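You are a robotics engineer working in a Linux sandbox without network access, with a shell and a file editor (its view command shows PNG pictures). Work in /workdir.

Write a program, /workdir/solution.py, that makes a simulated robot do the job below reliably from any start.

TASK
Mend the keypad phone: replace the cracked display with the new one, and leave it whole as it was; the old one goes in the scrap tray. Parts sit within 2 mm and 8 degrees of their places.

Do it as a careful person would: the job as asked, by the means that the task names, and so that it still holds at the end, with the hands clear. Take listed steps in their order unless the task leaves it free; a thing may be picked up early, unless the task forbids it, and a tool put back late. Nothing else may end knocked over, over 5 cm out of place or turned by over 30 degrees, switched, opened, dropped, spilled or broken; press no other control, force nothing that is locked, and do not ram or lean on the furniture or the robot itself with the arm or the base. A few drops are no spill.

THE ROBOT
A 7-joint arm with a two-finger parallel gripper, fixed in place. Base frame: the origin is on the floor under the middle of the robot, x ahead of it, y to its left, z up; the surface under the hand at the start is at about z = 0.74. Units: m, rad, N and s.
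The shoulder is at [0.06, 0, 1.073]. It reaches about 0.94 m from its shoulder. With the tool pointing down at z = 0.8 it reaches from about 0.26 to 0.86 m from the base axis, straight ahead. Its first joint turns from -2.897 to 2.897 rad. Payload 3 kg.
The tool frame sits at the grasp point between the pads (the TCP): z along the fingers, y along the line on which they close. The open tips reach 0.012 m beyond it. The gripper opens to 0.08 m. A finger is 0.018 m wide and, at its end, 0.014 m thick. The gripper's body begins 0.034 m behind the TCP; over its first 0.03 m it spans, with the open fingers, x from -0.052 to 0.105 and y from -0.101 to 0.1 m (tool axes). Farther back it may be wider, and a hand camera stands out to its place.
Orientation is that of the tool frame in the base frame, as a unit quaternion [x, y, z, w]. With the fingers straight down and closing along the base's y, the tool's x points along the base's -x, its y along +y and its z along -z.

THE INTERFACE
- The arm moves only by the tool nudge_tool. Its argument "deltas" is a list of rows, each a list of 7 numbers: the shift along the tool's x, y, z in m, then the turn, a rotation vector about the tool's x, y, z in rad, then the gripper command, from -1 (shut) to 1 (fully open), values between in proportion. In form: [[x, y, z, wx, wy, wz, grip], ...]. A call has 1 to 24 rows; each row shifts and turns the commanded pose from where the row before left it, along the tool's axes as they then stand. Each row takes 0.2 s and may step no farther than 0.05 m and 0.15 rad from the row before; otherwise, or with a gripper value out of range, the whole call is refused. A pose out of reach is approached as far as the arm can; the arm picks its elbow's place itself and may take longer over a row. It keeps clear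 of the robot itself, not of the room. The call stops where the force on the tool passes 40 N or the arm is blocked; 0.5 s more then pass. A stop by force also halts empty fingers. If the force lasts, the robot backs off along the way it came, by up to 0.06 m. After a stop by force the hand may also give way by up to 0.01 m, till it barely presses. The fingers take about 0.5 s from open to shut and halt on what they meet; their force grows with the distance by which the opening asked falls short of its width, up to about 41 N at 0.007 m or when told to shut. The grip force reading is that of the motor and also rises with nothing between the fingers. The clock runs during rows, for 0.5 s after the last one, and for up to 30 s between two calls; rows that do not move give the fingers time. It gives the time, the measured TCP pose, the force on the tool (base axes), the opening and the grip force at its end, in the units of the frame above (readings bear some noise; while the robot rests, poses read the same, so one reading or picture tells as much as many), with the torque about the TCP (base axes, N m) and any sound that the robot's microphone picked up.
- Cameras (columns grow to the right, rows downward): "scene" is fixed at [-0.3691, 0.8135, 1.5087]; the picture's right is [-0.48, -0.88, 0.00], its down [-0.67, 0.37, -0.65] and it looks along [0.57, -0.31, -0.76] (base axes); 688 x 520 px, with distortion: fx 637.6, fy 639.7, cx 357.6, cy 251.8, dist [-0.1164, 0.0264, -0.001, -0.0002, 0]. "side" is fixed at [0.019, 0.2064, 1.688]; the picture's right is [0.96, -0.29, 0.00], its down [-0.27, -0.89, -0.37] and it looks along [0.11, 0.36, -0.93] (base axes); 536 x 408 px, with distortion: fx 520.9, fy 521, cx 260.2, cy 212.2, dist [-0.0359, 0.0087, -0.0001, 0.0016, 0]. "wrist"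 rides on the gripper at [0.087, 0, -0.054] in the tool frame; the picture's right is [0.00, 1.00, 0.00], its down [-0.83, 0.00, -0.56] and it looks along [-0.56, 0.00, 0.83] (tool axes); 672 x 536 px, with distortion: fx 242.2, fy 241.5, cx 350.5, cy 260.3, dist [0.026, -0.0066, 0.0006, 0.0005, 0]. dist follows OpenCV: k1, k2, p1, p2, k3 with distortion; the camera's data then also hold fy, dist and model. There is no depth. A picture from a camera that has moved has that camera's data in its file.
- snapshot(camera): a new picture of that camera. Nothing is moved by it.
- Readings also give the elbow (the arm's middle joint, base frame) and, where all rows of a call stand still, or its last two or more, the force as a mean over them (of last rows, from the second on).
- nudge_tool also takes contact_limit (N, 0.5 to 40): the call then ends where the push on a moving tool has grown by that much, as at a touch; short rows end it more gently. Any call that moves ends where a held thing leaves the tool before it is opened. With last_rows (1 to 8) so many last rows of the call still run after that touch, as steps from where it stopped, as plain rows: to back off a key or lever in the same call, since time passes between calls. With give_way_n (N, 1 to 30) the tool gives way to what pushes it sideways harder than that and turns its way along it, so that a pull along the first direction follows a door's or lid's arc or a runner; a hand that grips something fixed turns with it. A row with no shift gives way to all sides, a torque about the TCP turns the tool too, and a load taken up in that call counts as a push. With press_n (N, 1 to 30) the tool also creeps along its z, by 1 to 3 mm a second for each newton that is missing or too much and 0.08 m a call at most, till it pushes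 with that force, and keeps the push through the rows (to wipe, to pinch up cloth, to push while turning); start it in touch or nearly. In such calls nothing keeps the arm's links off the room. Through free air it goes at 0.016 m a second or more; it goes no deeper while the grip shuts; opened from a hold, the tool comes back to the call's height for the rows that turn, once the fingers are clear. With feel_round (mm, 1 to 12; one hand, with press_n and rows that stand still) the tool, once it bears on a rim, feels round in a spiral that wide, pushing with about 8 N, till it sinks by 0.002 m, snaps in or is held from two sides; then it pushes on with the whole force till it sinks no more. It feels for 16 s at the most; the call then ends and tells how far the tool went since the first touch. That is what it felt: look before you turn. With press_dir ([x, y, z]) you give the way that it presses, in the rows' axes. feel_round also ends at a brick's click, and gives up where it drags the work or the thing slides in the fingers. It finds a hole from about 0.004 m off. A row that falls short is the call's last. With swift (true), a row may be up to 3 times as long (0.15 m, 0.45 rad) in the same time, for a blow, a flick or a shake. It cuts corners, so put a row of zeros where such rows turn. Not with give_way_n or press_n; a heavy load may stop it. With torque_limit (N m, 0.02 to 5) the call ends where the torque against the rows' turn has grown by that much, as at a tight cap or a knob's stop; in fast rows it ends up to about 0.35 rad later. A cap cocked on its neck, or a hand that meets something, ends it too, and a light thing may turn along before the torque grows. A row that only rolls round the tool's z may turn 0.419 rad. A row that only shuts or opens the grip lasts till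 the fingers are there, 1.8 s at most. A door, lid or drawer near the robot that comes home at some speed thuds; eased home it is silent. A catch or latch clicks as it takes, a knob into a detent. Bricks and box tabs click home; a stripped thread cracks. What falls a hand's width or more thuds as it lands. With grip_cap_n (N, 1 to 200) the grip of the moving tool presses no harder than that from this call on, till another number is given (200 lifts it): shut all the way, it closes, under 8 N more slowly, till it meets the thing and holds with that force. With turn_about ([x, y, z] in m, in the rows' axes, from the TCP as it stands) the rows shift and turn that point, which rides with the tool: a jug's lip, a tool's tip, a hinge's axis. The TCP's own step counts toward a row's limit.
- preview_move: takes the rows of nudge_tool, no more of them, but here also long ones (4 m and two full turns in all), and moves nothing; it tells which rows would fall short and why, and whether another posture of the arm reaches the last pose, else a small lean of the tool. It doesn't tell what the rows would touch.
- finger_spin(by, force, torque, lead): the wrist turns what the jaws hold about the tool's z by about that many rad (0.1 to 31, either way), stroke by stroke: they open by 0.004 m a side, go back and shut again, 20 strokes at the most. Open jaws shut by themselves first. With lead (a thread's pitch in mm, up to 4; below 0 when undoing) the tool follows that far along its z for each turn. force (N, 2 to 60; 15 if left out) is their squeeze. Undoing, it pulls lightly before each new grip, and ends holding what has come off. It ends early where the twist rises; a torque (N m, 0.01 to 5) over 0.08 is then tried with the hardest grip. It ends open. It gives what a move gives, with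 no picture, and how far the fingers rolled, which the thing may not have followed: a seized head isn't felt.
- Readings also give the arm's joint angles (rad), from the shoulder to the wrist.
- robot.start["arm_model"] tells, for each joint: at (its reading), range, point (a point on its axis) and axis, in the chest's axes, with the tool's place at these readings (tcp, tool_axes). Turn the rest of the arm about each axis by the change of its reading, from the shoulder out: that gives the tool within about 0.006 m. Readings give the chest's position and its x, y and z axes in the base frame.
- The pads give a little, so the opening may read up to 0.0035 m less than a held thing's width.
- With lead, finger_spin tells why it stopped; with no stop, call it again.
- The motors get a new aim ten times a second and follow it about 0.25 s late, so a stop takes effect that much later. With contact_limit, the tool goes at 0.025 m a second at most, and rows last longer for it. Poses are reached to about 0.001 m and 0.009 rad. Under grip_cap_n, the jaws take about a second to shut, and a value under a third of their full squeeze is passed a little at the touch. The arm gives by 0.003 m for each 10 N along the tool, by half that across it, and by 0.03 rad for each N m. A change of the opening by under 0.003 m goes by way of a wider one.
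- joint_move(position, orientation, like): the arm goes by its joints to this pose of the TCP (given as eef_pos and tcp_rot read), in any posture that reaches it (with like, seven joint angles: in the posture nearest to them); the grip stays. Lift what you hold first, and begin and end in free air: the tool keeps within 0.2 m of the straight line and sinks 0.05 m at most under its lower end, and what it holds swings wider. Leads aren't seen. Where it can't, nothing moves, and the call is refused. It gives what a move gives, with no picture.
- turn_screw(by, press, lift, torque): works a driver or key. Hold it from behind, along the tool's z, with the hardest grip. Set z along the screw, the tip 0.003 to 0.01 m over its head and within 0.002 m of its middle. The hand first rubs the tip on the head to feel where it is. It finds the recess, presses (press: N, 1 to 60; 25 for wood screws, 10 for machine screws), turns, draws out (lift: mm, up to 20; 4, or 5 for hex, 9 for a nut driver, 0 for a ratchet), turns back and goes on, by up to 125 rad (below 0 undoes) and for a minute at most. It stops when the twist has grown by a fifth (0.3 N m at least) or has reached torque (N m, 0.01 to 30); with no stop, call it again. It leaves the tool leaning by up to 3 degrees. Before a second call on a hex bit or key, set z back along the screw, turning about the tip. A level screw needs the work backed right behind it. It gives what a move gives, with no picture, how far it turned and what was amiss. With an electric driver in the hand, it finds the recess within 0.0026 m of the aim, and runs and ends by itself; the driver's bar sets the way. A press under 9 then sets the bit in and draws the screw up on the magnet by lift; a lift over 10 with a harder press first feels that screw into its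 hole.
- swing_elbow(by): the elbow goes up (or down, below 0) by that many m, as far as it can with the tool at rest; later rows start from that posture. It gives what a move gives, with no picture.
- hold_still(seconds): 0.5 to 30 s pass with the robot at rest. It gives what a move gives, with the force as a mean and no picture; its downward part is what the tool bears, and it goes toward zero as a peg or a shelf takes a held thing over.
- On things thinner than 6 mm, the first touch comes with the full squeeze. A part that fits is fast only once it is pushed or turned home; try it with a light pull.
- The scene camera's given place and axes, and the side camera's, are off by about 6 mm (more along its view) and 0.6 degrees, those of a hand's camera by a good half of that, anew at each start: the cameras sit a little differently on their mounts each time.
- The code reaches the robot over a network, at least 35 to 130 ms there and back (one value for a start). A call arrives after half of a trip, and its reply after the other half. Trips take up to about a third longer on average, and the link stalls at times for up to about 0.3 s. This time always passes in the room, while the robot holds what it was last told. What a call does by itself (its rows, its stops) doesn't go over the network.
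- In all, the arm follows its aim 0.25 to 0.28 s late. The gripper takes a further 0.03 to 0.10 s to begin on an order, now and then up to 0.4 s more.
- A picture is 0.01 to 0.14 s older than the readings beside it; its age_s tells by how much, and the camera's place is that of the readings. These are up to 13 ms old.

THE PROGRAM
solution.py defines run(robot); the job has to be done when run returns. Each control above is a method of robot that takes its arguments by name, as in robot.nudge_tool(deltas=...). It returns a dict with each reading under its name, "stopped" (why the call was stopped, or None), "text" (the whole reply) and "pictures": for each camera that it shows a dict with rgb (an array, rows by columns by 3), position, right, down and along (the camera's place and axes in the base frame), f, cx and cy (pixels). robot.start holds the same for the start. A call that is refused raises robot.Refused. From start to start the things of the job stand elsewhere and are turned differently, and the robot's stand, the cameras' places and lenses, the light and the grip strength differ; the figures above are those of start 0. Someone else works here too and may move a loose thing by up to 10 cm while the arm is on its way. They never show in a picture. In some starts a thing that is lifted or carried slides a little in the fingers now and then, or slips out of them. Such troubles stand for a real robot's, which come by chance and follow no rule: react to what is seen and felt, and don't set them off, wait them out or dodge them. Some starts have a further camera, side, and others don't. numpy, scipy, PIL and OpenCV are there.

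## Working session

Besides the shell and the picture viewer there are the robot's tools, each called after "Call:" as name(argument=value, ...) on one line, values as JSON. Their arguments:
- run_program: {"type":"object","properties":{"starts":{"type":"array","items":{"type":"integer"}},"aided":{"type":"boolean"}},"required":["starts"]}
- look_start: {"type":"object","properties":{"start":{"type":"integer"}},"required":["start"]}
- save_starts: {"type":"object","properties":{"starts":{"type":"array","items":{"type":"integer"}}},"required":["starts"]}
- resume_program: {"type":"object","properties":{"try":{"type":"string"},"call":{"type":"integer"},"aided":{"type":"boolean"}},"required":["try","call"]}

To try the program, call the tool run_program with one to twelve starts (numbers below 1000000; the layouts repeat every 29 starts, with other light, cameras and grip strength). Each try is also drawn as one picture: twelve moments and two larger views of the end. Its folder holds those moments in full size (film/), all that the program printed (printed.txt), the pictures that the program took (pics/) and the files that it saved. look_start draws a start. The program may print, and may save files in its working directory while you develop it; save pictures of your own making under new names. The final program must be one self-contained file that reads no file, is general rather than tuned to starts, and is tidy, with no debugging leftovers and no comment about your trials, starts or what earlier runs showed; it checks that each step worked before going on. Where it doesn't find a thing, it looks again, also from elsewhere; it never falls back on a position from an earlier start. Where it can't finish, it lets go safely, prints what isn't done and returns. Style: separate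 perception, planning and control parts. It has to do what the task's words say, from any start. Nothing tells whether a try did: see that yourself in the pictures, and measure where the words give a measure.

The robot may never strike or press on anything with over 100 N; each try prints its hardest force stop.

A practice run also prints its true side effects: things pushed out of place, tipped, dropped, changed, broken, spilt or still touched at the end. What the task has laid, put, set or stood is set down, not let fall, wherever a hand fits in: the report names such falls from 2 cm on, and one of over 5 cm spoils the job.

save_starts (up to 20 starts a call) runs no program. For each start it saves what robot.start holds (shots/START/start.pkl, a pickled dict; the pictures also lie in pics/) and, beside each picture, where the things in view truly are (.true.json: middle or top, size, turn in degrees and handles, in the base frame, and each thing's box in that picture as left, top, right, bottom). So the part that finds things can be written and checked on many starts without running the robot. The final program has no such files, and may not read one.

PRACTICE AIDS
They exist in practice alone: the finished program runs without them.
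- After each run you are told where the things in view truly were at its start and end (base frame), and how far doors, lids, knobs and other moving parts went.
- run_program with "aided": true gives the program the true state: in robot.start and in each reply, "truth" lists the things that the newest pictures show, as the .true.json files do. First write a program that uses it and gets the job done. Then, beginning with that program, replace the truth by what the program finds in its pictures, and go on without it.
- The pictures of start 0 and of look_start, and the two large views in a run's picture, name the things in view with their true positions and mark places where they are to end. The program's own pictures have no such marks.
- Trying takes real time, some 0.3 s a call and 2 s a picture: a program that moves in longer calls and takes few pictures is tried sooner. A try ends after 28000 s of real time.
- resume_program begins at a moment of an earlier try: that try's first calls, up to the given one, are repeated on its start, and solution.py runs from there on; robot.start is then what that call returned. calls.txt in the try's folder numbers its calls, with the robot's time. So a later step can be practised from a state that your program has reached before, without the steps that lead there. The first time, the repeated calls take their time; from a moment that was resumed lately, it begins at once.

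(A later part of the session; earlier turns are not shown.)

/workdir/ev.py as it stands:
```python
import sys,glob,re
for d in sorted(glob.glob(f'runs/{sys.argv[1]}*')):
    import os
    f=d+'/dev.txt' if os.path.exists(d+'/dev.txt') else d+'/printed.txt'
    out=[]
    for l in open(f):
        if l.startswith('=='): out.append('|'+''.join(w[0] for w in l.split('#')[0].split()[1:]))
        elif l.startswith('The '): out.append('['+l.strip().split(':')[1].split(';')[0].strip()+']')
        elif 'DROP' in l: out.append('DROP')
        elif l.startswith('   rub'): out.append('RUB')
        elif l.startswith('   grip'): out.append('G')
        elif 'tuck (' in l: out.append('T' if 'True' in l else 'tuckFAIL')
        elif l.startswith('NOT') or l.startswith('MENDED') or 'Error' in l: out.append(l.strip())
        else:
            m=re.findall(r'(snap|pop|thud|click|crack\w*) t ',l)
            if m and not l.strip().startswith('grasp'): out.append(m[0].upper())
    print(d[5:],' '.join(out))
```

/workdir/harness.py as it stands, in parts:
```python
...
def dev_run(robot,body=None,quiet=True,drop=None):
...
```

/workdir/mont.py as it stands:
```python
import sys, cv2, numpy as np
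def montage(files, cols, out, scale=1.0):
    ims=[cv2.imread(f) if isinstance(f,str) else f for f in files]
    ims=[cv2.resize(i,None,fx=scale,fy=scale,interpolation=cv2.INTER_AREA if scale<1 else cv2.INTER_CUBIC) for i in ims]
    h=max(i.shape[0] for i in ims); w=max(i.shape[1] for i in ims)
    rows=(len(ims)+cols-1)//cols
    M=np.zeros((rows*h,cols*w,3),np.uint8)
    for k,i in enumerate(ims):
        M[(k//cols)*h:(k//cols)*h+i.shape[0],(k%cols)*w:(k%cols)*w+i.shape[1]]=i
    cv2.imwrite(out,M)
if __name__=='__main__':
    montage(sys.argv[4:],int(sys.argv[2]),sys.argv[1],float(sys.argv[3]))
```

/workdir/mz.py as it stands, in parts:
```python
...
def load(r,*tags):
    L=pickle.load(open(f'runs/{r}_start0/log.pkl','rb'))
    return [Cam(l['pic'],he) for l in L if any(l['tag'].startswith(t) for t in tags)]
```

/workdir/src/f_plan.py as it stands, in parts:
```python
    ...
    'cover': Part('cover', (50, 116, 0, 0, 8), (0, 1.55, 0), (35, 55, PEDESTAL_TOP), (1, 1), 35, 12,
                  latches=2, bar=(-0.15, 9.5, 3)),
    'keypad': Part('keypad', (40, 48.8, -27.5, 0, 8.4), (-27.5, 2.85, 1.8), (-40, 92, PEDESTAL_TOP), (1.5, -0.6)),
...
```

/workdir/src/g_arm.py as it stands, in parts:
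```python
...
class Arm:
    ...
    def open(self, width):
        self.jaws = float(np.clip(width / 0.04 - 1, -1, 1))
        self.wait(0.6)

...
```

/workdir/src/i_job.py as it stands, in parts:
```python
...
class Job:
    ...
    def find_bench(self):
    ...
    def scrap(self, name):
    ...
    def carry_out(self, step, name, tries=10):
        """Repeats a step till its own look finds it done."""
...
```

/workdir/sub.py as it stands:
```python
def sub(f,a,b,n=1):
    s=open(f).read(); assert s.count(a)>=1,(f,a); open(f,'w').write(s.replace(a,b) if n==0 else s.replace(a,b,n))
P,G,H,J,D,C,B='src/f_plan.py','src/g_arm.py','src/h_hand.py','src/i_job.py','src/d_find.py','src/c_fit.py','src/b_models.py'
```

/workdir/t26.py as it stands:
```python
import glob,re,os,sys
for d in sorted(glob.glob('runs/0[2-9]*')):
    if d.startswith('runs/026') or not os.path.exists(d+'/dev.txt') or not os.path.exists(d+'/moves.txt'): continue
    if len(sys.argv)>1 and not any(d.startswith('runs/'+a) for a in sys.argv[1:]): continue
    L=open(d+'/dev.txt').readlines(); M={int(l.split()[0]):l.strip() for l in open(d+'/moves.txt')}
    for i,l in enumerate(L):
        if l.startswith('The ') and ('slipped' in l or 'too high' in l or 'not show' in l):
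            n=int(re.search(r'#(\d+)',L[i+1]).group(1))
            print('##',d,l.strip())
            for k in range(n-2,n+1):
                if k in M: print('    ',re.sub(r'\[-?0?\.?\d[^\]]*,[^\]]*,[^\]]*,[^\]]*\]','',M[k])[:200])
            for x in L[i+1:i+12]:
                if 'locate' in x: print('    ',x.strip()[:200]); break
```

```bash
cd /workdir && python t26.py 035_start40 035_start46 | head -40; for s in 32 33 35 36 38 41 48; do echo "--- $s"; grep -A9 DROP runs/035_start$s/dev.txt | tail -10 | cut -c1-260; done; cat dv.py | head -40
```

```text
## runs/035_start40 The new display: it slipped in the fingers; trying again.
     172 install new display 5 d [-0.  0. -4.]  [633.9 432.8 777.2]  [-0.3, 0.42, -0.22] 0.0349
     174 install new display 9 d [-58.5  10.4 -20.9]  [595.6 478.2 799.6]  [-0.17, 0.16, 0.0] 0.0005
     locate display vs guess [  2.8    1.54  -1.78 -20.07  -3.35  -1.42] m 0.19 s 1.00 [596.65 482.38 772.11  20.41  20.34] crack 0.6
## runs/035_start40 The frame: it slipped in the fingers; trying again.
     253 install frame 5 d [-0. -0. -4.]  [364.2 440.3 768.7]  [0.06, -0.15, 0.13] 0.0384
     255 install frame 9 d [-39.5 -46.6 -17. ]  [412.2 478.9 787.3]  [0.06, 0.05, 0.03] 0.0003
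     locate frame vs guess [ -2.62  -3.58  -4.11  -8.94 -20.09  -3.11] m 0.24 s 1.00 [407.61 473.88 770.65  -3.02  21.98]
## runs/035_start40 The keypad: it slipped in the fingers; trying again.
     502 install keypad 3 d [-0.7 -0.7  4.9] {'contact_limit': 3} [520.2 522.2 795.1]  [-0.2, -0.6, -0.5] 0.039
     504 install keypad 3 d [0.3 0.8 3.5] {'contact_limit': 4} [520.3 521.3 791.8]  [0.3, -0.2, -0.7] 0.0352
     locate keypad vs guess [ 0.23 -0.06 -3.43  0.17 -0.22 -0.06] m 0.97 s 1.00 [326.28 625.44 761.35  -0.09   0.28]
## runs/035_start40 The keypad: it slipped in the fingers; trying again.
     531 install keypad 5 d [ 0.  0. -4.]  [326.1 625.8 778.2]  [-0.11, 0.03, -0.2] 0.0391
     533 install keypad 15 d [ 104.8 -194.2  -22. ]  [521.1 521.2 799.8]  [0.15, -0.24, -0.22] 0.0354
     locate keypad vs guess [ 0.14  0.19 -3.35  0.33 -0.42 -0.19] m 0.98 s 1.00 [324.62 625.14 761.21   0.07   0.53]
## runs/035_start40 The cover: it slipped in the fingers; trying again.
     599 install cover 5 d [ 0. -0. -4.]  [399.8 590.2 777.5]  [0.28, -0.05, -0.47] 0.0495
     601 install cover 12 d [  39.6 -120.8  -20.9]  [520.4 551.4 798.4]  [0.26, -0.13, 0.03] 0.0
     locate cover vs phone [-5.49 -1.27 -4.26 -0.4   0.1   3.37] m 0.19 s 0.99
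## runs/035_start46 The keypad: it slipped in the fingers; trying again.
     76 set_aside keypad 14 d [-104.4  195.2   12.7]  [275.2 626.9 782.2]  [-0.42, 0.13, -0.01] 0.0392
     77 set_aside keypad 7 d [ 0.4  0.3 11. ] {'contact_limit': 2} [274.7 626.  771.8]  [0.9, 0.8, 0.9] 0.0354
     locate keypad vs guess [ 0.16 -0.67 -3.34  0.07 -0.16 -0.2 ] m 0.98 s 1.00 [274.64 624.17 761.21  -0.45   0.18]
## runs/035_start46 The old display: it slipped in the fingers; trying again.
     136 scrap old display 5 d [-0.  0. -4.]  [470.2 570.8 793.9]  [0.07, 0.09, -0.3] 0.0352
     138 scrap old display 24 d [104.9 -35.6   8.8]  [495.6 569.7 800.1]  [0.0, 0.0, 0.2] 0.0153 stopped in row 7: the held thing left the tool; the commande
     locate tray [626.46 605.83 738.43   0.21   0.3  179.85] m 0.82
--- 32
   DROP set_aside cover #53 [-61.44  19.09  13.96]
The cover: it slipped in the fingers; trying again.
== recover cover #53 t=110.6 pic 14
== set_aside cover #58 t=116.9 pic 14
   locate cover vs guess [-4.9  -5.13 -1.3  -7.5  17.29  0.6 ] m 0.16 s 1.00 [406.33 514.58 775.7    0.79  18.84] 
      truth front cover ([0.392, 0.516, 0.754], 176.0, 155, [0.74, 0.768])
   candidates cover [(0.47, [391, 515, 754], -4, 15)]
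   locate cover vs guess [-1.69  0.59 -2.39  0.98  9.86  0.09] m 0.52 s 1.00 [390.42 515.69 751.26  -4.07  24.57] 
      truth front cover ([0.392, 0.516, 0.754], 176.0, 155, [0.74, 0.768])
   candidates cover [(0.54, [391, 515, 751], -4, 25)]
--- 33
   DROP set_aside cover #49 [-81.22  26.68  11.76]
The cover: it slipped in the fingers; trying again.
== recover cover #49 t=108.0 pic 14
== set_aside cover #54 t=114.2 pic 14
   locate cover vs guess [ 4.07 -4.84  3.49  2.05 -9.61  0.38] m 0.16 s 0.98 [491.88 470.98 780.69   0.11   9.83] 
      truth front cover ([0.512, 0.471, 0.751], -1.0, 4, [0.745, 0.756])
   candidates cover [(0.88, [512, 471, 754], -1, 4), (0.45, [511, 415, 754], 179, 4)]
   locate cover vs guess [-0.17 -0.15  0.09  0.06  0.39  0.01] m 0.93 s 1.00 [512.23 470.97 754.29  -1.09   3.91] 
      truth front cover ([0.512, 0.471, 0.751], -1.0, 4, [0.745, 0.756])
   grip 0.05 part [512.75 471.   746.65   0.28  -3.9   -1.08] tool [511.8  470.94 760.52   0.28  -3.9   -1.08]
--- 35
   DROP set_aside cover #65 [-40.1   12.82  14.68]
The cover: it slipped in the fingers; trying again.
== recover cover #65 t=125.9 pic 14
   lay [529.87 462.28 784.53   0.24   0.06   0.19] miss [  0.06   0.08 -10.06  -0.06  -0.24  -0.18] #69
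== set_aside cover #71 t=132.9 pic 14
   locate cover vs guess [  6.33  -5.34  -2.67   2.51 -20.29  -1.78] m 0.14 s 0.99 [533.56 456.66 774.36  -1.61  20.44] 
      truth front cover ([0.532, 0.453, 0.773], 2.0, 90, [0.748, 0.798])
   candidates cover []
   candidates cover []
   candidates cover []
--- 36
   DROP install cover #316 [-20.99   6.75  14.35]
The cover: it slipped in the fingers; trying again.
== recover cover #316 t=557.5 pic 68
== install cover #321 t=563.9 pic 68
   locate cover vs guess [ 3.96 -1.46 -0.58  0.23 -0.17 -0.01] m 0.15 s 0.98 [502.74 454.49 777.03  -0.12   0.29] 
      truth front cover ([0.465, 0.459, 0.749], 0.0, 12, [0.74, 0.758])
   candidates cover [(0.93, [464, 459, 753], 0, 12), (0.5, [464, 403, 752], -180, 12)]
   locate cover vs guess [ 0.27  0.17 -0.14 -0.01 -0.28  0.03] m 0.92 s 1.00 [464.11 459.05 752.65  -0.08  12.07] 
      truth front cover ([0.465, 0.459, 0.749], 0.0, 12, [0.74, 0.758])
   grip 0.0095 part [465.71 459.08 745.16   0.21 -12.07  -0.08] tool [465.08 458.87 760.44   0.17   0.17 -90.06]
--- 38
   DROP set_aside cover #53 [-100.11   33.95    0.31]
The cover: it slipped in the fingers; trying again.
== recover cover #53 t=111.5 pic 14
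== set_aside cover #58 t=118.5 pic 14
   locate cover vs guess [ 4.08 -5.65 -4.23 -1.69  0.48  0.63] m 0.17 s 0.99 [424.22 578.01 773.28   0.39   1.76] 
      truth front cover ([0.444, 0.578, 0.754], 2.0, 24, [0.74, 0.767])
   candidates cover [(0.86, [445, 578, 757], 2, 23)]
   locate cover vs guess [-0.   -0.15  0.29 -0.29  0.2  -0.07] m 0.85 s 1.00 [445.14 578.02 756.94   1.76  23.67] 
      truth front cover ([0.444, 0.578, 0.754], 2.0, 24, [0.74, 0.767])
   grip 0.0095 part [442.07 577.94 749.92  -0.18  23.67   1.73] tool [443.28 577.78 765.02   0.14  -0.14  91.72]
--- 41
   DROP set_aside cover #46 [-99.37  33.92  -0.49]
The cover: it slipped in the fingers; trying again.
== recover cover #46 t=101.1 pic 14
== set_aside cover #51 t=107.6 pic 14
   locate cover vs guess [ 1.76 -4.01  2.39  0.98 21.2   0.2 ] m 0.15 s 0.97 [375.41 579.32 778.61   0.04  21.22] 
      truth front cover ([0.39, 0.577, 0.754], -1.0, 25, [0.74, 0.768])
   candidates cover [(0.85, [391, 577, 757], -1, 24)]
   locate cover vs guess [-0.19 -0.24  0.28 -0.35  0.15 -0.09] m 0.90 s 1.00 [390.95 576.37 757.47  -0.81  24.45] 
      truth front cover ([0.39, 0.577, 0.754], -1.0, 25, [0.74, 0.768])
   grip 0.0095 part [387.78 576.44 750.5    0.38  24.45  -0.79] tool [389.02 576.22 765.58   0.16  -0.16  89.15]
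--- 48
   DROP set_aside frame #96 [-61.59 -30.14  14.48]
The frame: it slipped in the fingers; trying again.
== recover frame #96 t=183.5 pic 24
== set_aside frame #101 t=189.5 pic 24
   locate frame vs guess [ -5.78  -1.6   -1.27 -17.9   15.46  -3.44] m 0.31 s 1.00 [304.24 467.08 773.81  -3.35  23.65] 
      truth display frame ([0.294, 0.481, 0.754], 163.0, 144, [0.74, 0.767])
   candidates frame [(0.76, [375, 532, 768], 179, 3), (0.76, [368, 520, 775], 180, 0), (0.58, [252, 507, 765], 178, 2), (0.54, [249, 517, 759], 179, 5)]
   locate frame vs phone [  -1.35    1.55   -2.66    3.57   -4.12 -177.63] m 0.42 s 1.00  
      truth display frame ([0.294, 0.481, 0.754], 163.0, 144, [0.74, 0.767])
   locate frame vs guess [ 1.09 -2.8  -2.9  -3.87 -4.67 -0.69] m 0.44 s 1.00 [251.65 510.02 762.31 177.77   6.68] 
from harness import *
from mont import montage
import re
def logs(run):
    d=f'/workdir/runs/{run}'; s=int(d.split('start')[1])
    L=pickle.load(open(d+'/log.pkl','rb')); st=pickle.load(open(d+'/state.pkl','rb'))
    S=pickle.load(open(f'/workdir/shots/{s%29}/start.pkl','rb'))
    V=Vision(S); V.mount.given=st['given']; V.mount.pose=st['mount'].copy(); V.shapes['keypad']=st['shapes']['keypad']
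    P=[]
    for l in L:
        l['pic']['rgb']=cv2.imdecode(l['pic']['rgb'],-1); p=V.picture(l['cam'],l['pic'],l['state']); p.tag=l['tag']; p.n=l['n']; p.truth=l['truth']; P.append(p)
    return V,P,st
def draw(pic,bodies,scale=4,pad=15,size=None):
    U=[b.outline(pic) for b in bodies]; uv=np.vstack([u[1] for u in U])
    if not len(uv): return np.zeros((10,10,3),np.uint8)
    lo=np.maximum(uv.min(0)-pad,0).astype(int); hi=(uv.max(0)+pad).astype(int)
    im=pic.rgb[lo[1]:hi[1],lo[0]:hi[0],::-1].astype(np.uint8)
    if size: scale=size/max(im.shape[:2])
    im=cv2.resize(im,None,fx=scale,fy=scale,interpolation=cv2.INTER_CUBIC)
    for b,(pts,uv,n,rows) in zip(bodies,U):
        if not len(rows): continue
        o,s=find_edges(pic,uv,n,b.edges[rows,6:],2)
        for p,oo,ss in zip(uv,o,s):
            q=((p-lo+0.5)*scale-0.5)*16
            cv2.circle(im,(int(q[0]),int(q[1])),20,(0,255,0) if abs(oo)<0.8 and ss>2.9 else (255,0,255),-1,cv2.LINE_AA,4)
    return im
def bgr(p): return p.rgb[...,::-1].astype(np.uint8)
def tune(name,sets,reach=2.5):
    for si,E in enumerate(EDGES[name]):
        b=Body(E,np.eye(4),np.zeros(6)); rec=[]
        for T,pics in sets:
            b.pose=T
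            for p in pics:
                pts,uv,n,rows=b.outline(p)
                if not len(rows): continue
                o,s=find_edges(p,uv,n,E[rows,6:],reach)
                out=np.c_[E[rows,4:6],np.zeros(len(rows))]
                jd=np.sum((p.project(apply(T,pts+out*MM))-uv)*n,1); jz=np.sum((p.project(apply(T,pts+[0,0,MM]))-uv)*n,1)
                front=(pts[:,2]!=E[rows,2])
                rec.append(np.c_[E[rows,4:6],o,s,jd,jz,front])
```

```bash
cd /workdir && for s in 33 36 38; do echo "--- $s"; grep -A40 DROP runs/035_start$s/dev.txt | grep -E "grip|recover" | tail -6 | cut -c1-200; done; n=$(grep -m2 "recover cover" runs/035_start38/dev.txt | tail -1 | sed 's/.*#\([0-9]*\).*/\1/'); awk -v n=$n '$1>=n-4 && $1<=n+14' runs/035_start38/moves.txt | cut -c1-220;  awk '$1>=60 && $1<=80' runs/035_start33/moves.txt | cut -c1-220
cat > t27.py <<'EOF'
from dv import *
ims=[]
for s,k in ((32,-1),(33,-1),(35,15),(36,-1),(38,-1),(48,25)):
    L=pickle.load(open(f'runs/035_start{s}/log.pkl','rb'))
    im=cv2.imdecode(L[k]['pic']['rgb'],-1)[...,::-1].copy(); cv2.putText(im,str(s),(10,30),0,1,(0,0,255),2); ims.append(cv2.resize(im,(600,480)))
cv2.imwrite('v/drops.png',np.vstack([np.hstack(ims[:3]),np.hstack(ims[3:])]))
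EOF
python t27.py
```

```text
--- 33
== recover cover #83 t=171.0 pic 22
   grip 0.05 part [512.92 471.19 746.5    0.22  -3.89  -1.1 ] tool [511.97 471.2  760.42  -0.04  -3.88  -1.11]
== recover cover #92 t=186.9 pic 24
   grip 0.05 part [512.91 470.97 746.76   0.22  -4.08  -1.07] tool [511.92 470.92 760.62   0.22  -4.08  -1.07]
== recover cover #101 t=201.7 pic 26
   grip 0.05 part [512.96 471.21 746.55   0.4   -4.07  -1.11] tool [511.98 471.12 760.41   0.4   -4.07  -1.11]
--- 36
== recover cover #350 t=625.1 pic 76
   grip 0.05 part [465.55 458.9  745.54   0.2  -12.01  -0.06] tool [462.64 458.9  759.18  -0.01 -12.01  -0.08]
== recover cover #359 t=640.9 pic 78
   grip 0.0095 part [465.61 458.89 745.14   0.2  -12.07  -0.07] tool [464.98 458.69 760.42   0.16   0.16 -90.05]
== recover cover #368 t=658.9 pic 80
   grip 0.0095 part [465.48 458.95 745.29   0.4  -12.04  -0.09] tool [464.86 458.7  760.57   0.32   0.32 -90.04]
--- 38
== recover cover #87 t=187.7 pic 22
   grip 0.05 part [442.29 578.03 749.59  -0.14  23.39   1.34] tool [447.83 578.16 762.39  -0.28  23.39   1.38]
== recover cover #96 t=209.0 pic 24
   grip 0.0095 part [442.31 578.06 749.42   0.05  23.33   1.32] tool [443.5  577.85 764.53   0.25  -0.24  91.28]
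== recover cover #105 t=228.4 pic 26
   grip 0.05 part [442.33 577.93 749.43   0.04  23.17   1.01] tool [447.82 578.02 762.25  -0.22  23.17   1.06]
65 set_aside cover 12 d [ 0.4 11.2 -0.1]  [441.3 588.8 815.9] [0.868, -0.497, -0.001, 0.0] [0.43, 0.26, -0.05] 0.0498  
67 set_aside cover 3 d [0. 0. 0.]  [441.3 588.7 815.9] [0.868, -0.497, -0.001, 0.0] [0.06, 0.12, 0.05] 0.0157  
68 set_aside cover 12 d [7.  7.8 5.2]  [443.5 578.3 810.3] [1.0, 0.014, 0.0, -0.001] [-0.01, -0.19, 0.07] 0.0157  
69 set_aside cover 17 d [-0.   0.2 45. ] {'contact_limit': 4} [442.9 577.7 774.1] [1.0, 0.014, 0.0, -0.001] [-0.2, 0.1, 1.0] 0.0155 stopped in row 15: the force on the tool changed by as much  
70 recover cover 4 d [  0.   -0.1 -36.2]  [444.3 577.7 810.2] [1.0, 0.013, 0.0, -0.001] [0.1, -0.1, -0.5] 0.0157  
71 recover cover 3 d [0. 0. 0.]  [444.3 577.7 810.3] [1.0, 0.014, 0.0, -0.001] [-0.01, 0.02, 0.05] 0.05  
72 set_aside cover 21 d [ -2.6 -12.2  -5. ]  [453.5 587.6 816.4] [-0.523, 0.853, 0.003, -0.001] [0.06, -0.08, -0.14] 0.05  
74 set_aside cover 12 d [-0.2 11.3  0.9]  [442.1 588.6 815.4] [0.867, -0.498, -0.004, 0.0] [0.3, -0.15, 0.22] 0.05  
76 set_aside cover 3 d [0. 0. 0.]  [442.1 588.7 815.4] [0.867, -0.498, -0.004, 0.0] [-0.17, -0.14, 0.02] 0.0558  
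77 set_aside cover 8 d [11.7 -3.   4.3]  [448.1 578.9 809.9] [0.703, -0.681, -0.144, 0.146] [-0.33, -0.09, -0.28] 0.0558  
78 set_aside cover 17 d [  0.2 -18.7  43.7] {'contact_limit': 4} [448.1 578.7 779.6] [0.703, -0.681, -0.142, 0.146] [-0.8, -1.1, 1.1] 0.0556 stopped in row 12: the force on the tool changed by as much  
79 recover cover 3 d [  0.   12.2 -28.2]  [447.9 577.9 809.7] [0.703, -0.681, -0.144, 0.146] [-0.9, 0.3, -0.7] 0.0557  
80 recover cover 3 d [0. 0. 0.]  [448.1 578.  809.9] [0.703, -0.681, -0.144, 0.146] [0.02, 0.0, -0.01] 0.0499  
81 set_aside cover 8 d [-10.4  -1.7  -5.9]  [453.8 589.4 815.6] [-0.521, 0.854, 0.003, -0.001] [-0.25, -0.34, -0.08] 0.0499  
83 set_aside cover 12 d [ 1.  11.4  0.4]  [441.  587.5 815.4] [0.867, -0.498, -0.003, 0.0] [-0.66, -0.01, -0.1] 0.0499  
61 set_aside cover 12 d [ 0.7 11.1 -0.1]  [506.2 481.7 815.1] [0.855, -0.519, 0.001, 0.0] [-0.03, 0.28, -0.08] 0.0499  
63 set_aside cover 3 d [0. 0. 0.]  [506.2 481.7 815. ] [0.855, -0.519, 0.001, 0.0] [0.02, -0.09, 0.12] 0.0563  
64 set_aside cover 7 d [11.8 -2.1  5.1]  [512.2 470.6 809.1] [-0.7, 0.714, -0.022, 0.025] [-0.17, -0.23, 0.3] 0.0563  
65 set_aside cover 18 d [ 0.2  3.4 49.2] {'contact_limit': 4} [511.9 471.1 784.7] [-0.7, 0.714, -0.022, 0.026] [-0.4, -0.1, 0.8] 0.0563 stopped in row 11: the force on the tool changed by as much  
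66 recover cover 3 d [ -0.1  -1.7 -25.5]  [511.8 470.7 810.1] [-0.7, 0.713, -0.022, 0.025] [1.1, 0.3, 0.9] 0.0563  
67 recover cover 3 d [0. 0. 0.]  [511.9 470.8 810.1] [-0.7, 0.713, -0.022, 0.025] [0.12, 0.34, 0.07] 0.0504  
68 set_aside cover 7 d [-11.2  -3.6  -4.8]  [517.2 480.7 815.3] [-0.503, 0.864, -0.003, 0.002] [0.03, -0.15, 0.15] 0.0504  
70 set_aside cover 12 d [ 0.1 10.7  0.2]  [507.4 482.2 815.1] [0.855, -0.518, 0.002, 0.001] [-0.01, 0.31, 0.21] 0.0504  
72 set_aside cover 3 d [0. 0. 0.]  [507.3 482.2 815. ] [0.855, -0.518, 0.002, 0.001] [-0.13, -0.54, 0.02] 0.0563  
73 set_aside cover 7 d [11.6 -1.8  5.1]  [512.  470.5 810.5] [-0.7, 0.714, -0.021, 0.028] [-0.12, -0.12, -0.42] 0.0563  
74 set_aside cover 18 d [ 0.3  3.5 50. ] {'contact_limit': 4} [511.  471.1 784.6] [-0.7, 0.713, -0.022, 0.027] [0.0, -0.8, 0.8] 0.0563 stopped in row 11: the force on the tool changed by as much  
75 recover cover 3 d [ -0.3  -1.8 -25.6]  [511.9 470.6 810.4] [-0.7, 0.713, -0.021, 0.028] [0.4, 0.2, 0.0] 0.0563  
76 recover cover 3 d [0. 0. 0.]  [511.9 470.8 810.5] [-0.7, 0.713, -0.021, 0.028] [-0.18, 0.3, 0.09] 0.0503  
77 set_aside cover 7 d [-11.5  -4.5  -4.7]  [518.3 482.  815.8] [-0.502, 0.865, 0.0, -0.001] [0.14, -0.32, 0.21] 0.0503  
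79 set_aside cover 12 d [ 0.8 11.3  0.5]  [507.  481.  814.7] [0.856, -0.517, -0.002, -0.002] [-0.18, 0.22, 0.22] 0.0503  
```

View /workdir/v/drops.png

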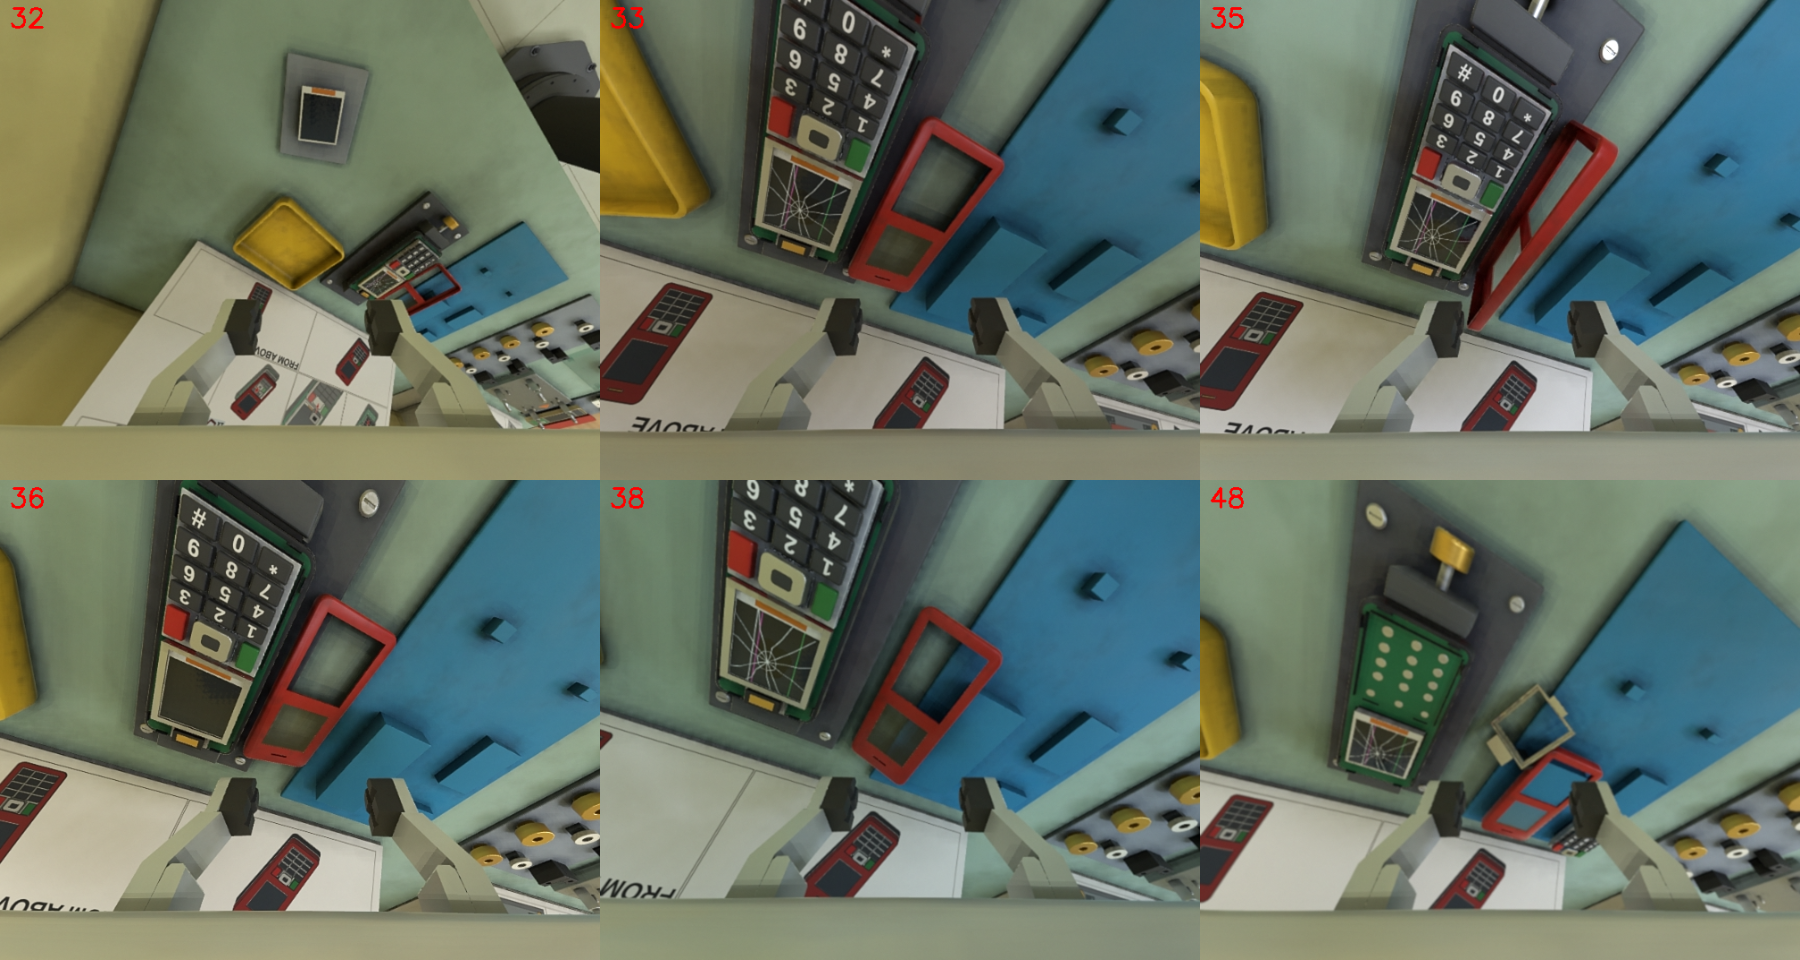

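```bash
cd /workdir && python - <<'EOF'
from sub import *
sub(P,"latches=2, bar=(-0.15, 9.5, 3))","latches=2, bar=(-54.6, 6.8, 3))")
EOF
cat > solution.py <<'EOF'
import sys
sys.path.insert(0,'/workdir')
from harness import *
def body(job):
    job.find_bench()
    job.carry_out(job.set_aside,'cover')
def run(robot): dev_run(robot,body,drop=(1.0,None,(0.35,0.85)))
EOF
```

```text
(no output)
```

Call:
run_program(starts=[33,38,41,29,30,39,43,54], aided=true)

```text
start 33: the program ran to its end; ended at 216 s after 118 calls; force stops 0; side effects: none; picture: runs/036_start33/film.png
truly, at the start (base frame, m): new display middle [0.69, 0.336, 0.755], turned 24.0 degrees; keypad middle [0.57, 0.422, 0.774], turned 0.0 degrees; menu rocker middle [0.57, 0.438, 0.777], turned 0.0 degrees; display frame middle [0.57, 0.474, 0.773], turned 0.0 degrees; front cover middle [0.57, 0.45, 0.774], turned 0.0 degrees; cracked display middle [0.57, 0.471, 0.772], turned 0.0 degrees; scrap top [0.694, 0.488, 0.744], turned 114.0 degrees; thumb nut middle [0.257, 0.431, 0.752], turned 180.0 degrees; thumb nut middle [0.257, 0.484, 0.752], turned 180.0 degrees; thumb nut middle [0.257, 0.379, 0.752], turned 180.0 degrees; nylon washer middle [0.212, 0.463, 0.755], turned 0.0 degrees; nylon washer middle [0.212, 0.397, 0.755], turned 0.0 degrees; thumb nut middle [0.257, 0.537, 0.752], turned 180.0 degrees; fittings board middle [0.2, 0.43, 0.746], turned 0.0 degrees; nylon washer middle [0.212, 0.529, 0.755], turned 0.0 degrees; work rest middle [0.415, 0.435, 0.75], turned 0.0 degrees
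truly, at the end (base frame, m): new display middle [0.69, 0.336, 0.755], turned 24.0 degrees; ear speaker middle [0.57, 0.499, 0.774], turned 0.0 degrees; keypad middle [0.57, 0.422, 0.774], turned 0.0 degrees; menu rocker middle [0.57, 0.438, 0.777], turned 0.0 degrees; display frame middle [0.57, 0.474, 0.773], turned 0.0 degrees; front cover middle [0.45, 0.49, 0.757], turned 0.0 degrees; cracked display middle [0.57, 0.471, 0.772], turned 0.0 degrees; scrap top [0.694, 0.488, 0.744], turned 114.0 degrees; work rest middle [0.415, 0.436, 0.75], turned 0.0 degrees; display rest middle [0.69, 0.336, 0.746], turned 21.0 degrees; scrap tray middle [0.694, 0.488, 0.751], turned 114.0 degrees; thumb nut middle [0.257, 0.379, 0.752], turned 180.0 degrees; keypad phone leaflet middle [0.539, 0.689, 0.873], turned -3.0 degrees; thumb nut middle [0.257, 0.431, 0.752], turned 180.0 degrees; thumb nut middle [0.257, 0.484, 0.752], turned 180.0 degrees; thumb nut middle [0.257, 0.537, 0.752], turned 180.0 degrees
MENDED
calls 118 pics 24 sim 216.1 real 241

start 38: the program ran to its end; ended at 161 s after 84 calls; force stops 0; side effects: none; picture: runs/036_start38/film.png
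truly, at the start (base frame, m): new display middle [0.643, 0.42, 0.755], turned 14.0 degrees; keypad middle [0.52, 0.522, 0.774], turned 0.0 degrees; menu rocker middle [0.52, 0.538, 0.777], turned 0.0 degrees; display frame middle [0.52, 0.574, 0.773], turned 0.0 degrees; front cover middle [0.52, 0.55, 0.774], turned 0.0 degrees; cracked display middle [0.52, 0.571, 0.772], turned 0.0 degrees; scrap top [0.675, 0.605, 0.744], turned 0.0 degrees; display rest middle [0.643, 0.42, 0.746], turned 11.0 degrees
truly, at the end (base frame, m): new display middle [0.643, 0.42, 0.755], turned 14.0 degrees; ear speaker middle [0.52, 0.599, 0.774], turned 0.0 degrees; keypad middle [0.52, 0.522, 0.774], turned 0.0 degrees; menu rocker middle [0.52, 0.538, 0.777], turned 0.0 degrees; display frame middle [0.52, 0.574, 0.773], turned 0.0 degrees; front cover middle [0.401, 0.592, 0.757], turned 0.0 degrees; cracked display middle [0.52, 0.571, 0.772], turned 0.0 degrees; scrap top [0.675, 0.605, 0.744], turned 0.0 degrees; work rest middle [0.365, 0.536, 0.75], turned 0.0 degrees; display rest middle [0.643, 0.42, 0.746], turned 11.0 degrees; scrap tray middle [0.675, 0.605, 0.751], turned 0.0 degrees; thumb nut middle [0.207, 0.479, 0.752], turned 180.0 degrees; keypad phone leaflet middle [0.524, 0.784, 0.873], turned 1.0 degrees; thumb nut middle [0.207, 0.532, 0.752], turned 180.0 degrees; thumb nut middle [0.207, 0.584, 0.752], turned 180.0 degrees; thumb nut middle [0.207, 0.637, 0.752], turned 180.0 degrees
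MENDED
calls 84 pics 20 sim 160.7 real 185

start 41: the program ran to its end; ended at 161 s after 90 calls; force stops 0; side effects: none; picture: runs/036_start41/film.png
truly, at the start (base frame, m): new display middle [0.632, 0.434, 0.755], turned -14.0 degrees; keypad middle [0.47, 0.522, 0.774], turned 0.0 degrees; menu rocker middle [0.47, 0.538, 0.777], turned 0.0 degrees; display frame middle [0.47, 0.574, 0.773], turned 0.0 degrees; front cover middle [0.47, 0.55, 0.774], turned 0.0 degrees; cracked display middle [0.47, 0.571, 0.772], turned 0.0 degrees; scrap top [0.613, 0.59, 0.744], turned 106.0 degrees; work rest middle [0.315, 0.535, 0.75], turned 0.0 degrees; display rest middle [0.632, 0.434, 0.746], turned -17.0 degrees; thumb nut middle [0.157, 0.532, 0.752], turned 180.0 degrees; nylon washer middle [0.112, 0.497, 0.755], turned 0.0 degrees; thumb nut middle [0.157, 0.584, 0.752], turned 180.0 degrees; scrap tray middle [0.613, 0.59, 0.751], turned 106.0 degrees; nylon washer middle [0.112, 0.563, 0.755], turned 0.0 degrees; fittings board middle [0.1, 0.53, 0.746], turned 0.0 degrees; thumb nut middle [0.157, 0.637, 0.752], turned 180.0 degrees
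truly, at the end (base frame, m): new display middle [0.632, 0.434, 0.755], turned -14.0 degrees; ear speaker middle [0.47, 0.599, 0.774], turned 0.0 degrees; keypad middle [0.47, 0.522, 0.774], turned 0.0 degrees; menu rocker middle [0.47, 0.538, 0.777], turned 0.0 degrees; display frame middle [0.47, 0.574, 0.773], turned 0.0 degrees; front cover middle [0.349, 0.591, 0.757], turned 0.0 degrees; cracked display middle [0.47, 0.571, 0.772], turned 0.0 degrees; scrap top [0.613, 0.59, 0.744], turned 106.0 degrees; work rest middle [0.315, 0.535, 0.75], turned 0.0 degrees; display rest middle [0.632, 0.434, 0.746], turned -17.0 degrees; scrap tray middle [0.613, 0.59, 0.751], turned 106.0 degrees; thumb nut middle [0.157, 0.479, 0.752], turned 180.0 degrees; thumb nut middle [0.157, 0.532, 0.752], turned 180.0 degrees; keypad phone leaflet middle [0.465, 0.792, 0.873], turned 1.0 degrees; thumb nut middle [0.157, 0.584, 0.752], turned 180.0 degrees; thumb nut middle [0.157, 0.637, 0.752], turned 180.0 degrees
MENDED
calls 90 pics 20 sim 161.4 real 188

start 29: the program ran to its end; ended at 155 s after 81 calls; force stops 0; side effects: none; picture: runs/036_start29/film.png
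truly, at the start (base frame, m): new display middle [0.197, 0.468, 0.755], turned 8.0 degrees; keypad middle [0.12, 0.572, 0.774], turned 0.0 degrees; menu rocker middle [0.12, 0.588, 0.777], turned 0.0 degrees; display frame middle [0.12, 0.625, 0.773], turned 0.0 degrees; front cover middle [0.12, 0.6, 0.774], turned 0.0 degrees; cracked display middle [0.12, 0.621, 0.772], turned 0.0 degrees; scrap top [0.237, 0.643, 0.744], turned -46.0 degrees; thumb nut middle [-0.193, 0.529, 0.752], turned 180.0 degrees; work rest middle [-0.035, 0.585, 0.75], turned 0.0 degrees; nylon washer middle [-0.238, 0.481, 0.755], turned 0.0 degrees; thumb nut middle [-0.193, 0.582, 0.752], turned 180.0 degrees; nylon washer middle [-0.238, 0.547, 0.755], turned 0.0 degrees; thumb nut middle [-0.193, 0.634, 0.752], turned 180.0 degrees; corner block middle [-0.301, 0.48, 0.753], turned 0.0 degrees; nylon washer middle [-0.238, 0.613, 0.755], turned 0.0 degrees; fittings board middle [-0.25, 0.58, 0.746], turned 0.0 degrees
truly, at the end (base frame, m): new display middle [0.197, 0.468, 0.755], turned 8.0 degrees; ear speaker middle [0.12, 0.649, 0.774], turned 0.0 degrees; keypad middle [0.12, 0.572, 0.774], turned 0.0 degrees; menu rocker middle [0.12, 0.588, 0.777], turned 0.0 degrees; display frame middle [0.12, 0.625, 0.773], turned 0.0 degrees; front cover middle [0.002, 0.641, 0.757], turned 0.0 degrees; cracked display middle [0.12, 0.621, 0.772], turned 0.0 degrees; scrap top [0.237, 0.643, 0.744], turned -46.0 degrees; work rest middle [-0.035, 0.586, 0.75], turned 0.0 degrees; display rest middle [0.197, 0.468, 0.746], turned 5.0 degrees; scrap tray middle [0.237, 0.643, 0.751], turned -46.0 degrees; thumb nut middle [-0.193, 0.529, 0.752], turned 180.0 degrees; thumb nut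 middle [-0.193, 0.582, 0.752], turned 180.0 degrees; keypad phone leaflet middle [0.117, 0.846, 0.873], turned -1.0 degrees; thumb nut middle [-0.193, 0.634, 0.752], turned 180.0 degrees; thumb nut middle [-0.193, 0.687, 0.752], turned 180.0 degrees
MENDED
calls 81 pics 20 sim 155.3 real 185

start 30: the program ran to its end; ended at 168 s after 92 calls; force stops 0; side effects: none; picture: runs/036_start30/film.png
truly, at the start (base frame, m): new display middle [0.32, -0.545, 0.755], turned -98.0 degrees; keypad middle [0.422, -0.42, 0.774], turned -90.0 degrees; menu rocker middle [0.438, -0.42, 0.777], turned -90.0 degrees; front cover middle [0.45, -0.42, 0.774], turned -90.0 degrees; cracked display middle [0.471, -0.42, 0.772], turned -90.0 degrees; scrap top [0.505, -0.575, 0.744], turned -90.0 degrees; display rest middle [0.32, -0.545, 0.746], turned -101.0 degrees
truly, at the end (base frame, m): new display middle [0.32, -0.545, 0.755], turned -98.0 degrees; ear speaker middle [0.499, -0.42, 0.774], turned -90.0 degrees; keypad middle [0.422, -0.42, 0.774], turned -90.0 degrees; menu rocker middle [0.438, -0.42, 0.777], turned -90.0 degrees; display frame middle [0.475, -0.42, 0.773], turned -90.0 degrees; front cover middle [0.491, -0.301, 0.757], turned -90.0 degrees; cracked display middle [0.471, -0.42, 0.772], turned -90.0 degrees; scrap top [0.505, -0.575, 0.744], turned -90.0 degrees; work rest middle [0.436, -0.265, 0.75], turned -90.0 degrees; display rest middle [0.32, -0.545, 0.746], turned -101.0 degrees; scrap tray middle [0.505, -0.575, 0.751], turned -90.0 degrees; thumb nut middle [0.379, -0.107, 0.752], turned 90.0 degrees; thumb nut middle [0.432, -0.107, 0.752], turned 90.0 degrees; thumb nut middle [0.484, -0.107, 0.752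], turned 90.0 degrees; keypad phone leaflet middle [0.7, -0.433, 0.873], turned -90.0 degrees; thumb nut middle [0.537, -0.107, 0.752], turned 90.0 degrees
MENDED
calls 92 pics 20 sim 167.6 real 194

start 39: the program ran to its end; ended at 159 s after 88 calls; force stops 0; side effects: none; picture: runs/036_start39/film.png
truly, at the start (base frame, m): new display middle [0.289, 0.592, 0.755], turned 15.0 degrees; keypad middle [0.12, 0.672, 0.774], turned 0.0 degrees; menu rocker middle [0.12, 0.688, 0.777], turned 0.0 degrees; display frame middle [0.12, 0.725, 0.773], turned 0.0 degrees; front cover middle [0.12, 0.7, 0.774], turned 0.0 degrees; cracked display middle [0.12, 0.721, 0.772], turned 0.0 degrees; scrap top [0.275, 0.755, 0.744], turned 0.0 degrees; display rest middle [0.289, 0.592, 0.746], turned 12.0 degrees
truly, at the end (base frame, m): new display middle [0.289, 0.592, 0.755], turned 15.0 degrees; ear speaker middle [0.12, 0.749, 0.774], turned 0.0 degrees; keypad middle [0.12, 0.672, 0.774], turned 0.0 degrees; menu rocker middle [0.12, 0.688, 0.777], turned 0.0 degrees; display frame middle [0.12, 0.725, 0.773], turned 0.0 degrees; front cover middle [0.002, 0.74, 0.757], turned 0.0 degrees; cracked display middle [0.12, 0.721, 0.772], turned 0.0 degrees; scrap top [0.275, 0.755, 0.744], turned 0.0 degrees; work rest middle [-0.035, 0.686, 0.75], turned 0.0 degrees; display rest middle [0.289, 0.592, 0.746], turned 12.0 degrees; scrap tray middle [0.275, 0.755, 0.751], turned 0.0 degrees; keypad phone leaflet middle [0.119, 0.928, 0.873], turned 0.0 degrees; thumb nut middle [-0.193, 0.629, 0.752], turned 180.0 degrees; thumb nut middle [-0.193, 0.682, 0.752], turned 180.0 degrees; thumb nut middle [-0.193, 0.734, 0.752],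 turned 180.0 degrees; thumb nut middle [-0.193, 0.787, 0.752], turned 180.0 degrees
MENDED
calls 88 pics 20 sim 159.2 real 188

start 43: the program ran to its end; ended at 164 s after 87 calls; force stops 0; side effects: none; picture: runs/036_start43/film.png
truly, at the start (base frame, m): new display middle [0.547, 0.318, 0.755], turned 13.0 degrees; keypad middle [0.47, 0.422, 0.774], turned 0.0 degrees; menu rocker middle [0.47, 0.438, 0.777], turned 0.0 degrees; display frame middle [0.47, 0.474, 0.773], turned 0.0 degrees; front cover middle [0.47, 0.45, 0.774], turned 0.0 degrees; cracked display middle [0.47, 0.471, 0.772], turned 0.0 degrees; scrap top [0.586, 0.495, 0.744], turned 122.0 degrees; display rest middle [0.547, 0.318, 0.746], turned 10.0 degrees; scrap tray middle [0.586, 0.495, 0.751], turned 122.0 degrees; work rest middle [0.315, 0.435, 0.75], turned 0.0 degrees
truly, at the end (base frame, m): new display middle [0.547, 0.318, 0.755], turned 13.0 degrees; ear speaker middle [0.47, 0.499, 0.774], turned 0.0 degrees; keypad middle [0.47, 0.422, 0.774], turned 0.0 degrees; menu rocker middle [0.47, 0.438, 0.777], turned 0.0 degrees; display frame middle [0.47, 0.474, 0.773], turned 0.0 degrees; front cover middle [0.349, 0.489, 0.757], turned -1.0 degrees; cracked display middle [0.47, 0.471, 0.772], turned 0.0 degrees; scrap top [0.586, 0.495, 0.744], turned 122.0 degrees; work rest middle [0.315, 0.435, 0.75], turned 0.0 degrees; display rest middle [0.547, 0.318, 0.746], turned 10.0 degrees; scrap tray middle [0.586, 0.495, 0.751], turned 122.0 degrees; thumb nut middle [0.157, 0.379, 0.752], turned 180.0 degrees; keypad phone leaflet middle [0.471, 0.687, 0.873], turned 1.0 degrees; thumb nut middle [0.157, 0.432, 0.752], turned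 180.0 degrees; thumb nut middle [0.157, 0.484, 0.752], turned 180.0 degrees; thumb nut middle [0.157, 0.537, 0.752], turned 180.0 degrees
MENDED
calls 87 pics 20 sim 163.7 real 189

start 54: the program ran to its end; ended at 150 s after 81 calls; force stops 0; side effects: none; picture: runs/036_start54/film.png
truly, at the start (base frame, m): new display middle [0.674, 0.192, 0.755], turned -8.0 degrees; keypad middle [0.631, 0.32, 0.774], turned -45.0 degrees; menu rocker middle [0.642, 0.331, 0.777], turned -45.0 degrees; display frame middle [0.668, 0.357, 0.773], turned -45.0 degrees; front cover middle [0.651, 0.339, 0.774], turned -45.0 degrees; cracked display middle [0.665, 0.354, 0.772], turned -45.0 degrees; scrap top [0.799, 0.269, 0.744], turned -45.0 degrees; display rest middle [0.674, 0.192, 0.746], turned -11.0 degrees
truly, at the end (base frame, m): new display middle [0.674, 0.192, 0.755], turned -8.0 degrees; ear speaker middle [0.685, 0.374, 0.774], turned -45.0 degrees; keypad middle [0.631, 0.32, 0.774], turned -45.0 degrees; menu rocker middle [0.642, 0.331, 0.777], turned -45.0 degrees; display frame middle [0.668, 0.357, 0.773], turned -45.0 degrees; front cover middle [0.594, 0.451, 0.757], turned -45.0 degrees; cracked display middle [0.665, 0.354, 0.772], turned -45.0 degrees; scrap top [0.799, 0.269, 0.744], turned -45.0 degrees; work rest middle [0.531, 0.439, 0.75], turned -45.0 degrees; display rest middle [0.674, 0.192, 0.746], turned -11.0 degrees; scrap tray middle [0.799, 0.269, 0.751], turned -45.0 degrees; keypad phone leaflet middle [0.801, 0.524, 0.873], turned -47.0 degrees; thumb nut middle [0.379, 0.51, 0.752], turned 135.0 degrees; thumb nut middle [0.416, 0.548, 0.752], turned 135.0 degrees; thumb nut middle [0.454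, 0.585, 0.752], turned 135.0 degrees; thumb nut middle [0.491, 0.622, 0.752], turned 135.0 degrees
MENDED
calls 81 pics 20 sim 150.1 real 175
```

```bash
cd /workdir; cat > ev.sh <<'EOF'
python ev.py $1 | sed 's/something is in the way of the fingers/inway/g; s/it slipped in the fingers/slip/g; s/the fingers did not close on its sides/noclose/g; s/\[.scrap.*//; s/\[.fit .*//' | cut -c1-600
EOF
sh ev.sh 036; for d in runs/036*; do grep -E "DROP|truth" $d/dev.txt | sed -n '2,3p' | cut -c1-100 | tr '\n' ' '; echo; done
```

```text
036_start29 |sc POP DROP [slip] |rc |sc G |sc MENDED
036_start30 |sc POP DROP [slip] |rc |sc G |sc MENDED
036_start33 |sc POP DROP [slip] |rc |sc G [inway] |rc |sc G [inway] |rc |sc G |sc MENDED
036_start38 |sc POP DROP [slip] |rc |sc G |sc MENDED
036_start39 |sc POP DROP [slip] |rc |sc G |sc MENDED
036_start41 |sc POP DROP [slip] |rc |sc G |sc MENDED
036_start43 |sc POP DROP [slip] |rc |sc G |sc MENDED
036_start54 |sc POP DROP [slip] |rc |sc G |sc MENDED
   DROP set_aside cover #48 [-100.82   33.88   -1.59]       truth front cover ([0.045, 0.626, 0.754], 4.0, 24, [0.74, 0.768]) 
   DROP set_aside cover #56 [-58.65  19.19  14.09]       truth front cover ([0.463, -0.367, 0.749], -92.0, 12, [0.74, 0.759]) 
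   DROP set_aside cover #61 [-79.61  26.87  10.96]       truth front cover ([0.505, 0.472, 0.75], 0.0, 4, [0.745, 0.756]) 
   DROP set_aside cover #49 [-100.78   34.      0.08]       truth front cover ([0.443, 0.578, 0.754], 2.0, 24, [0.74, 0.768]) 
   DROP set_aside cover #49 [-101.01   32.97    0.9 ]       truth front cover ([0.041, 0.73, 0.754], 3.0, 24, [0.74, 0.767]) 
   DROP set_aside cover #57 [-99.62  34.7    2.86]       truth front cover ([0.389, 0.576, 0.754], -1.0, 25, [0.74, 0.768]) 
   DROP set_aside cover #49 [-99.99  33.57   0.21]       truth front cover ([0.392, 0.479, 0.754], 1.0, 24, [0.74, 0.767]) 
   DROP set_aside cover #48 [-100.67   32.32    0.19]       truth front cover ([0.616, 0.414, 0.754], -43.0, 24, [0.74, 0.768]) 
```

```bash
cd /workdir && cat > solution.py <<'EOF'
import sys
sys.path.insert(0,'/workdir')
from harness import *
def run(robot): dev_run(robot,drop=(0.3,('keypad','frame','display'),(0.1,0.9)))
EOF
```

```text
(no output)
```

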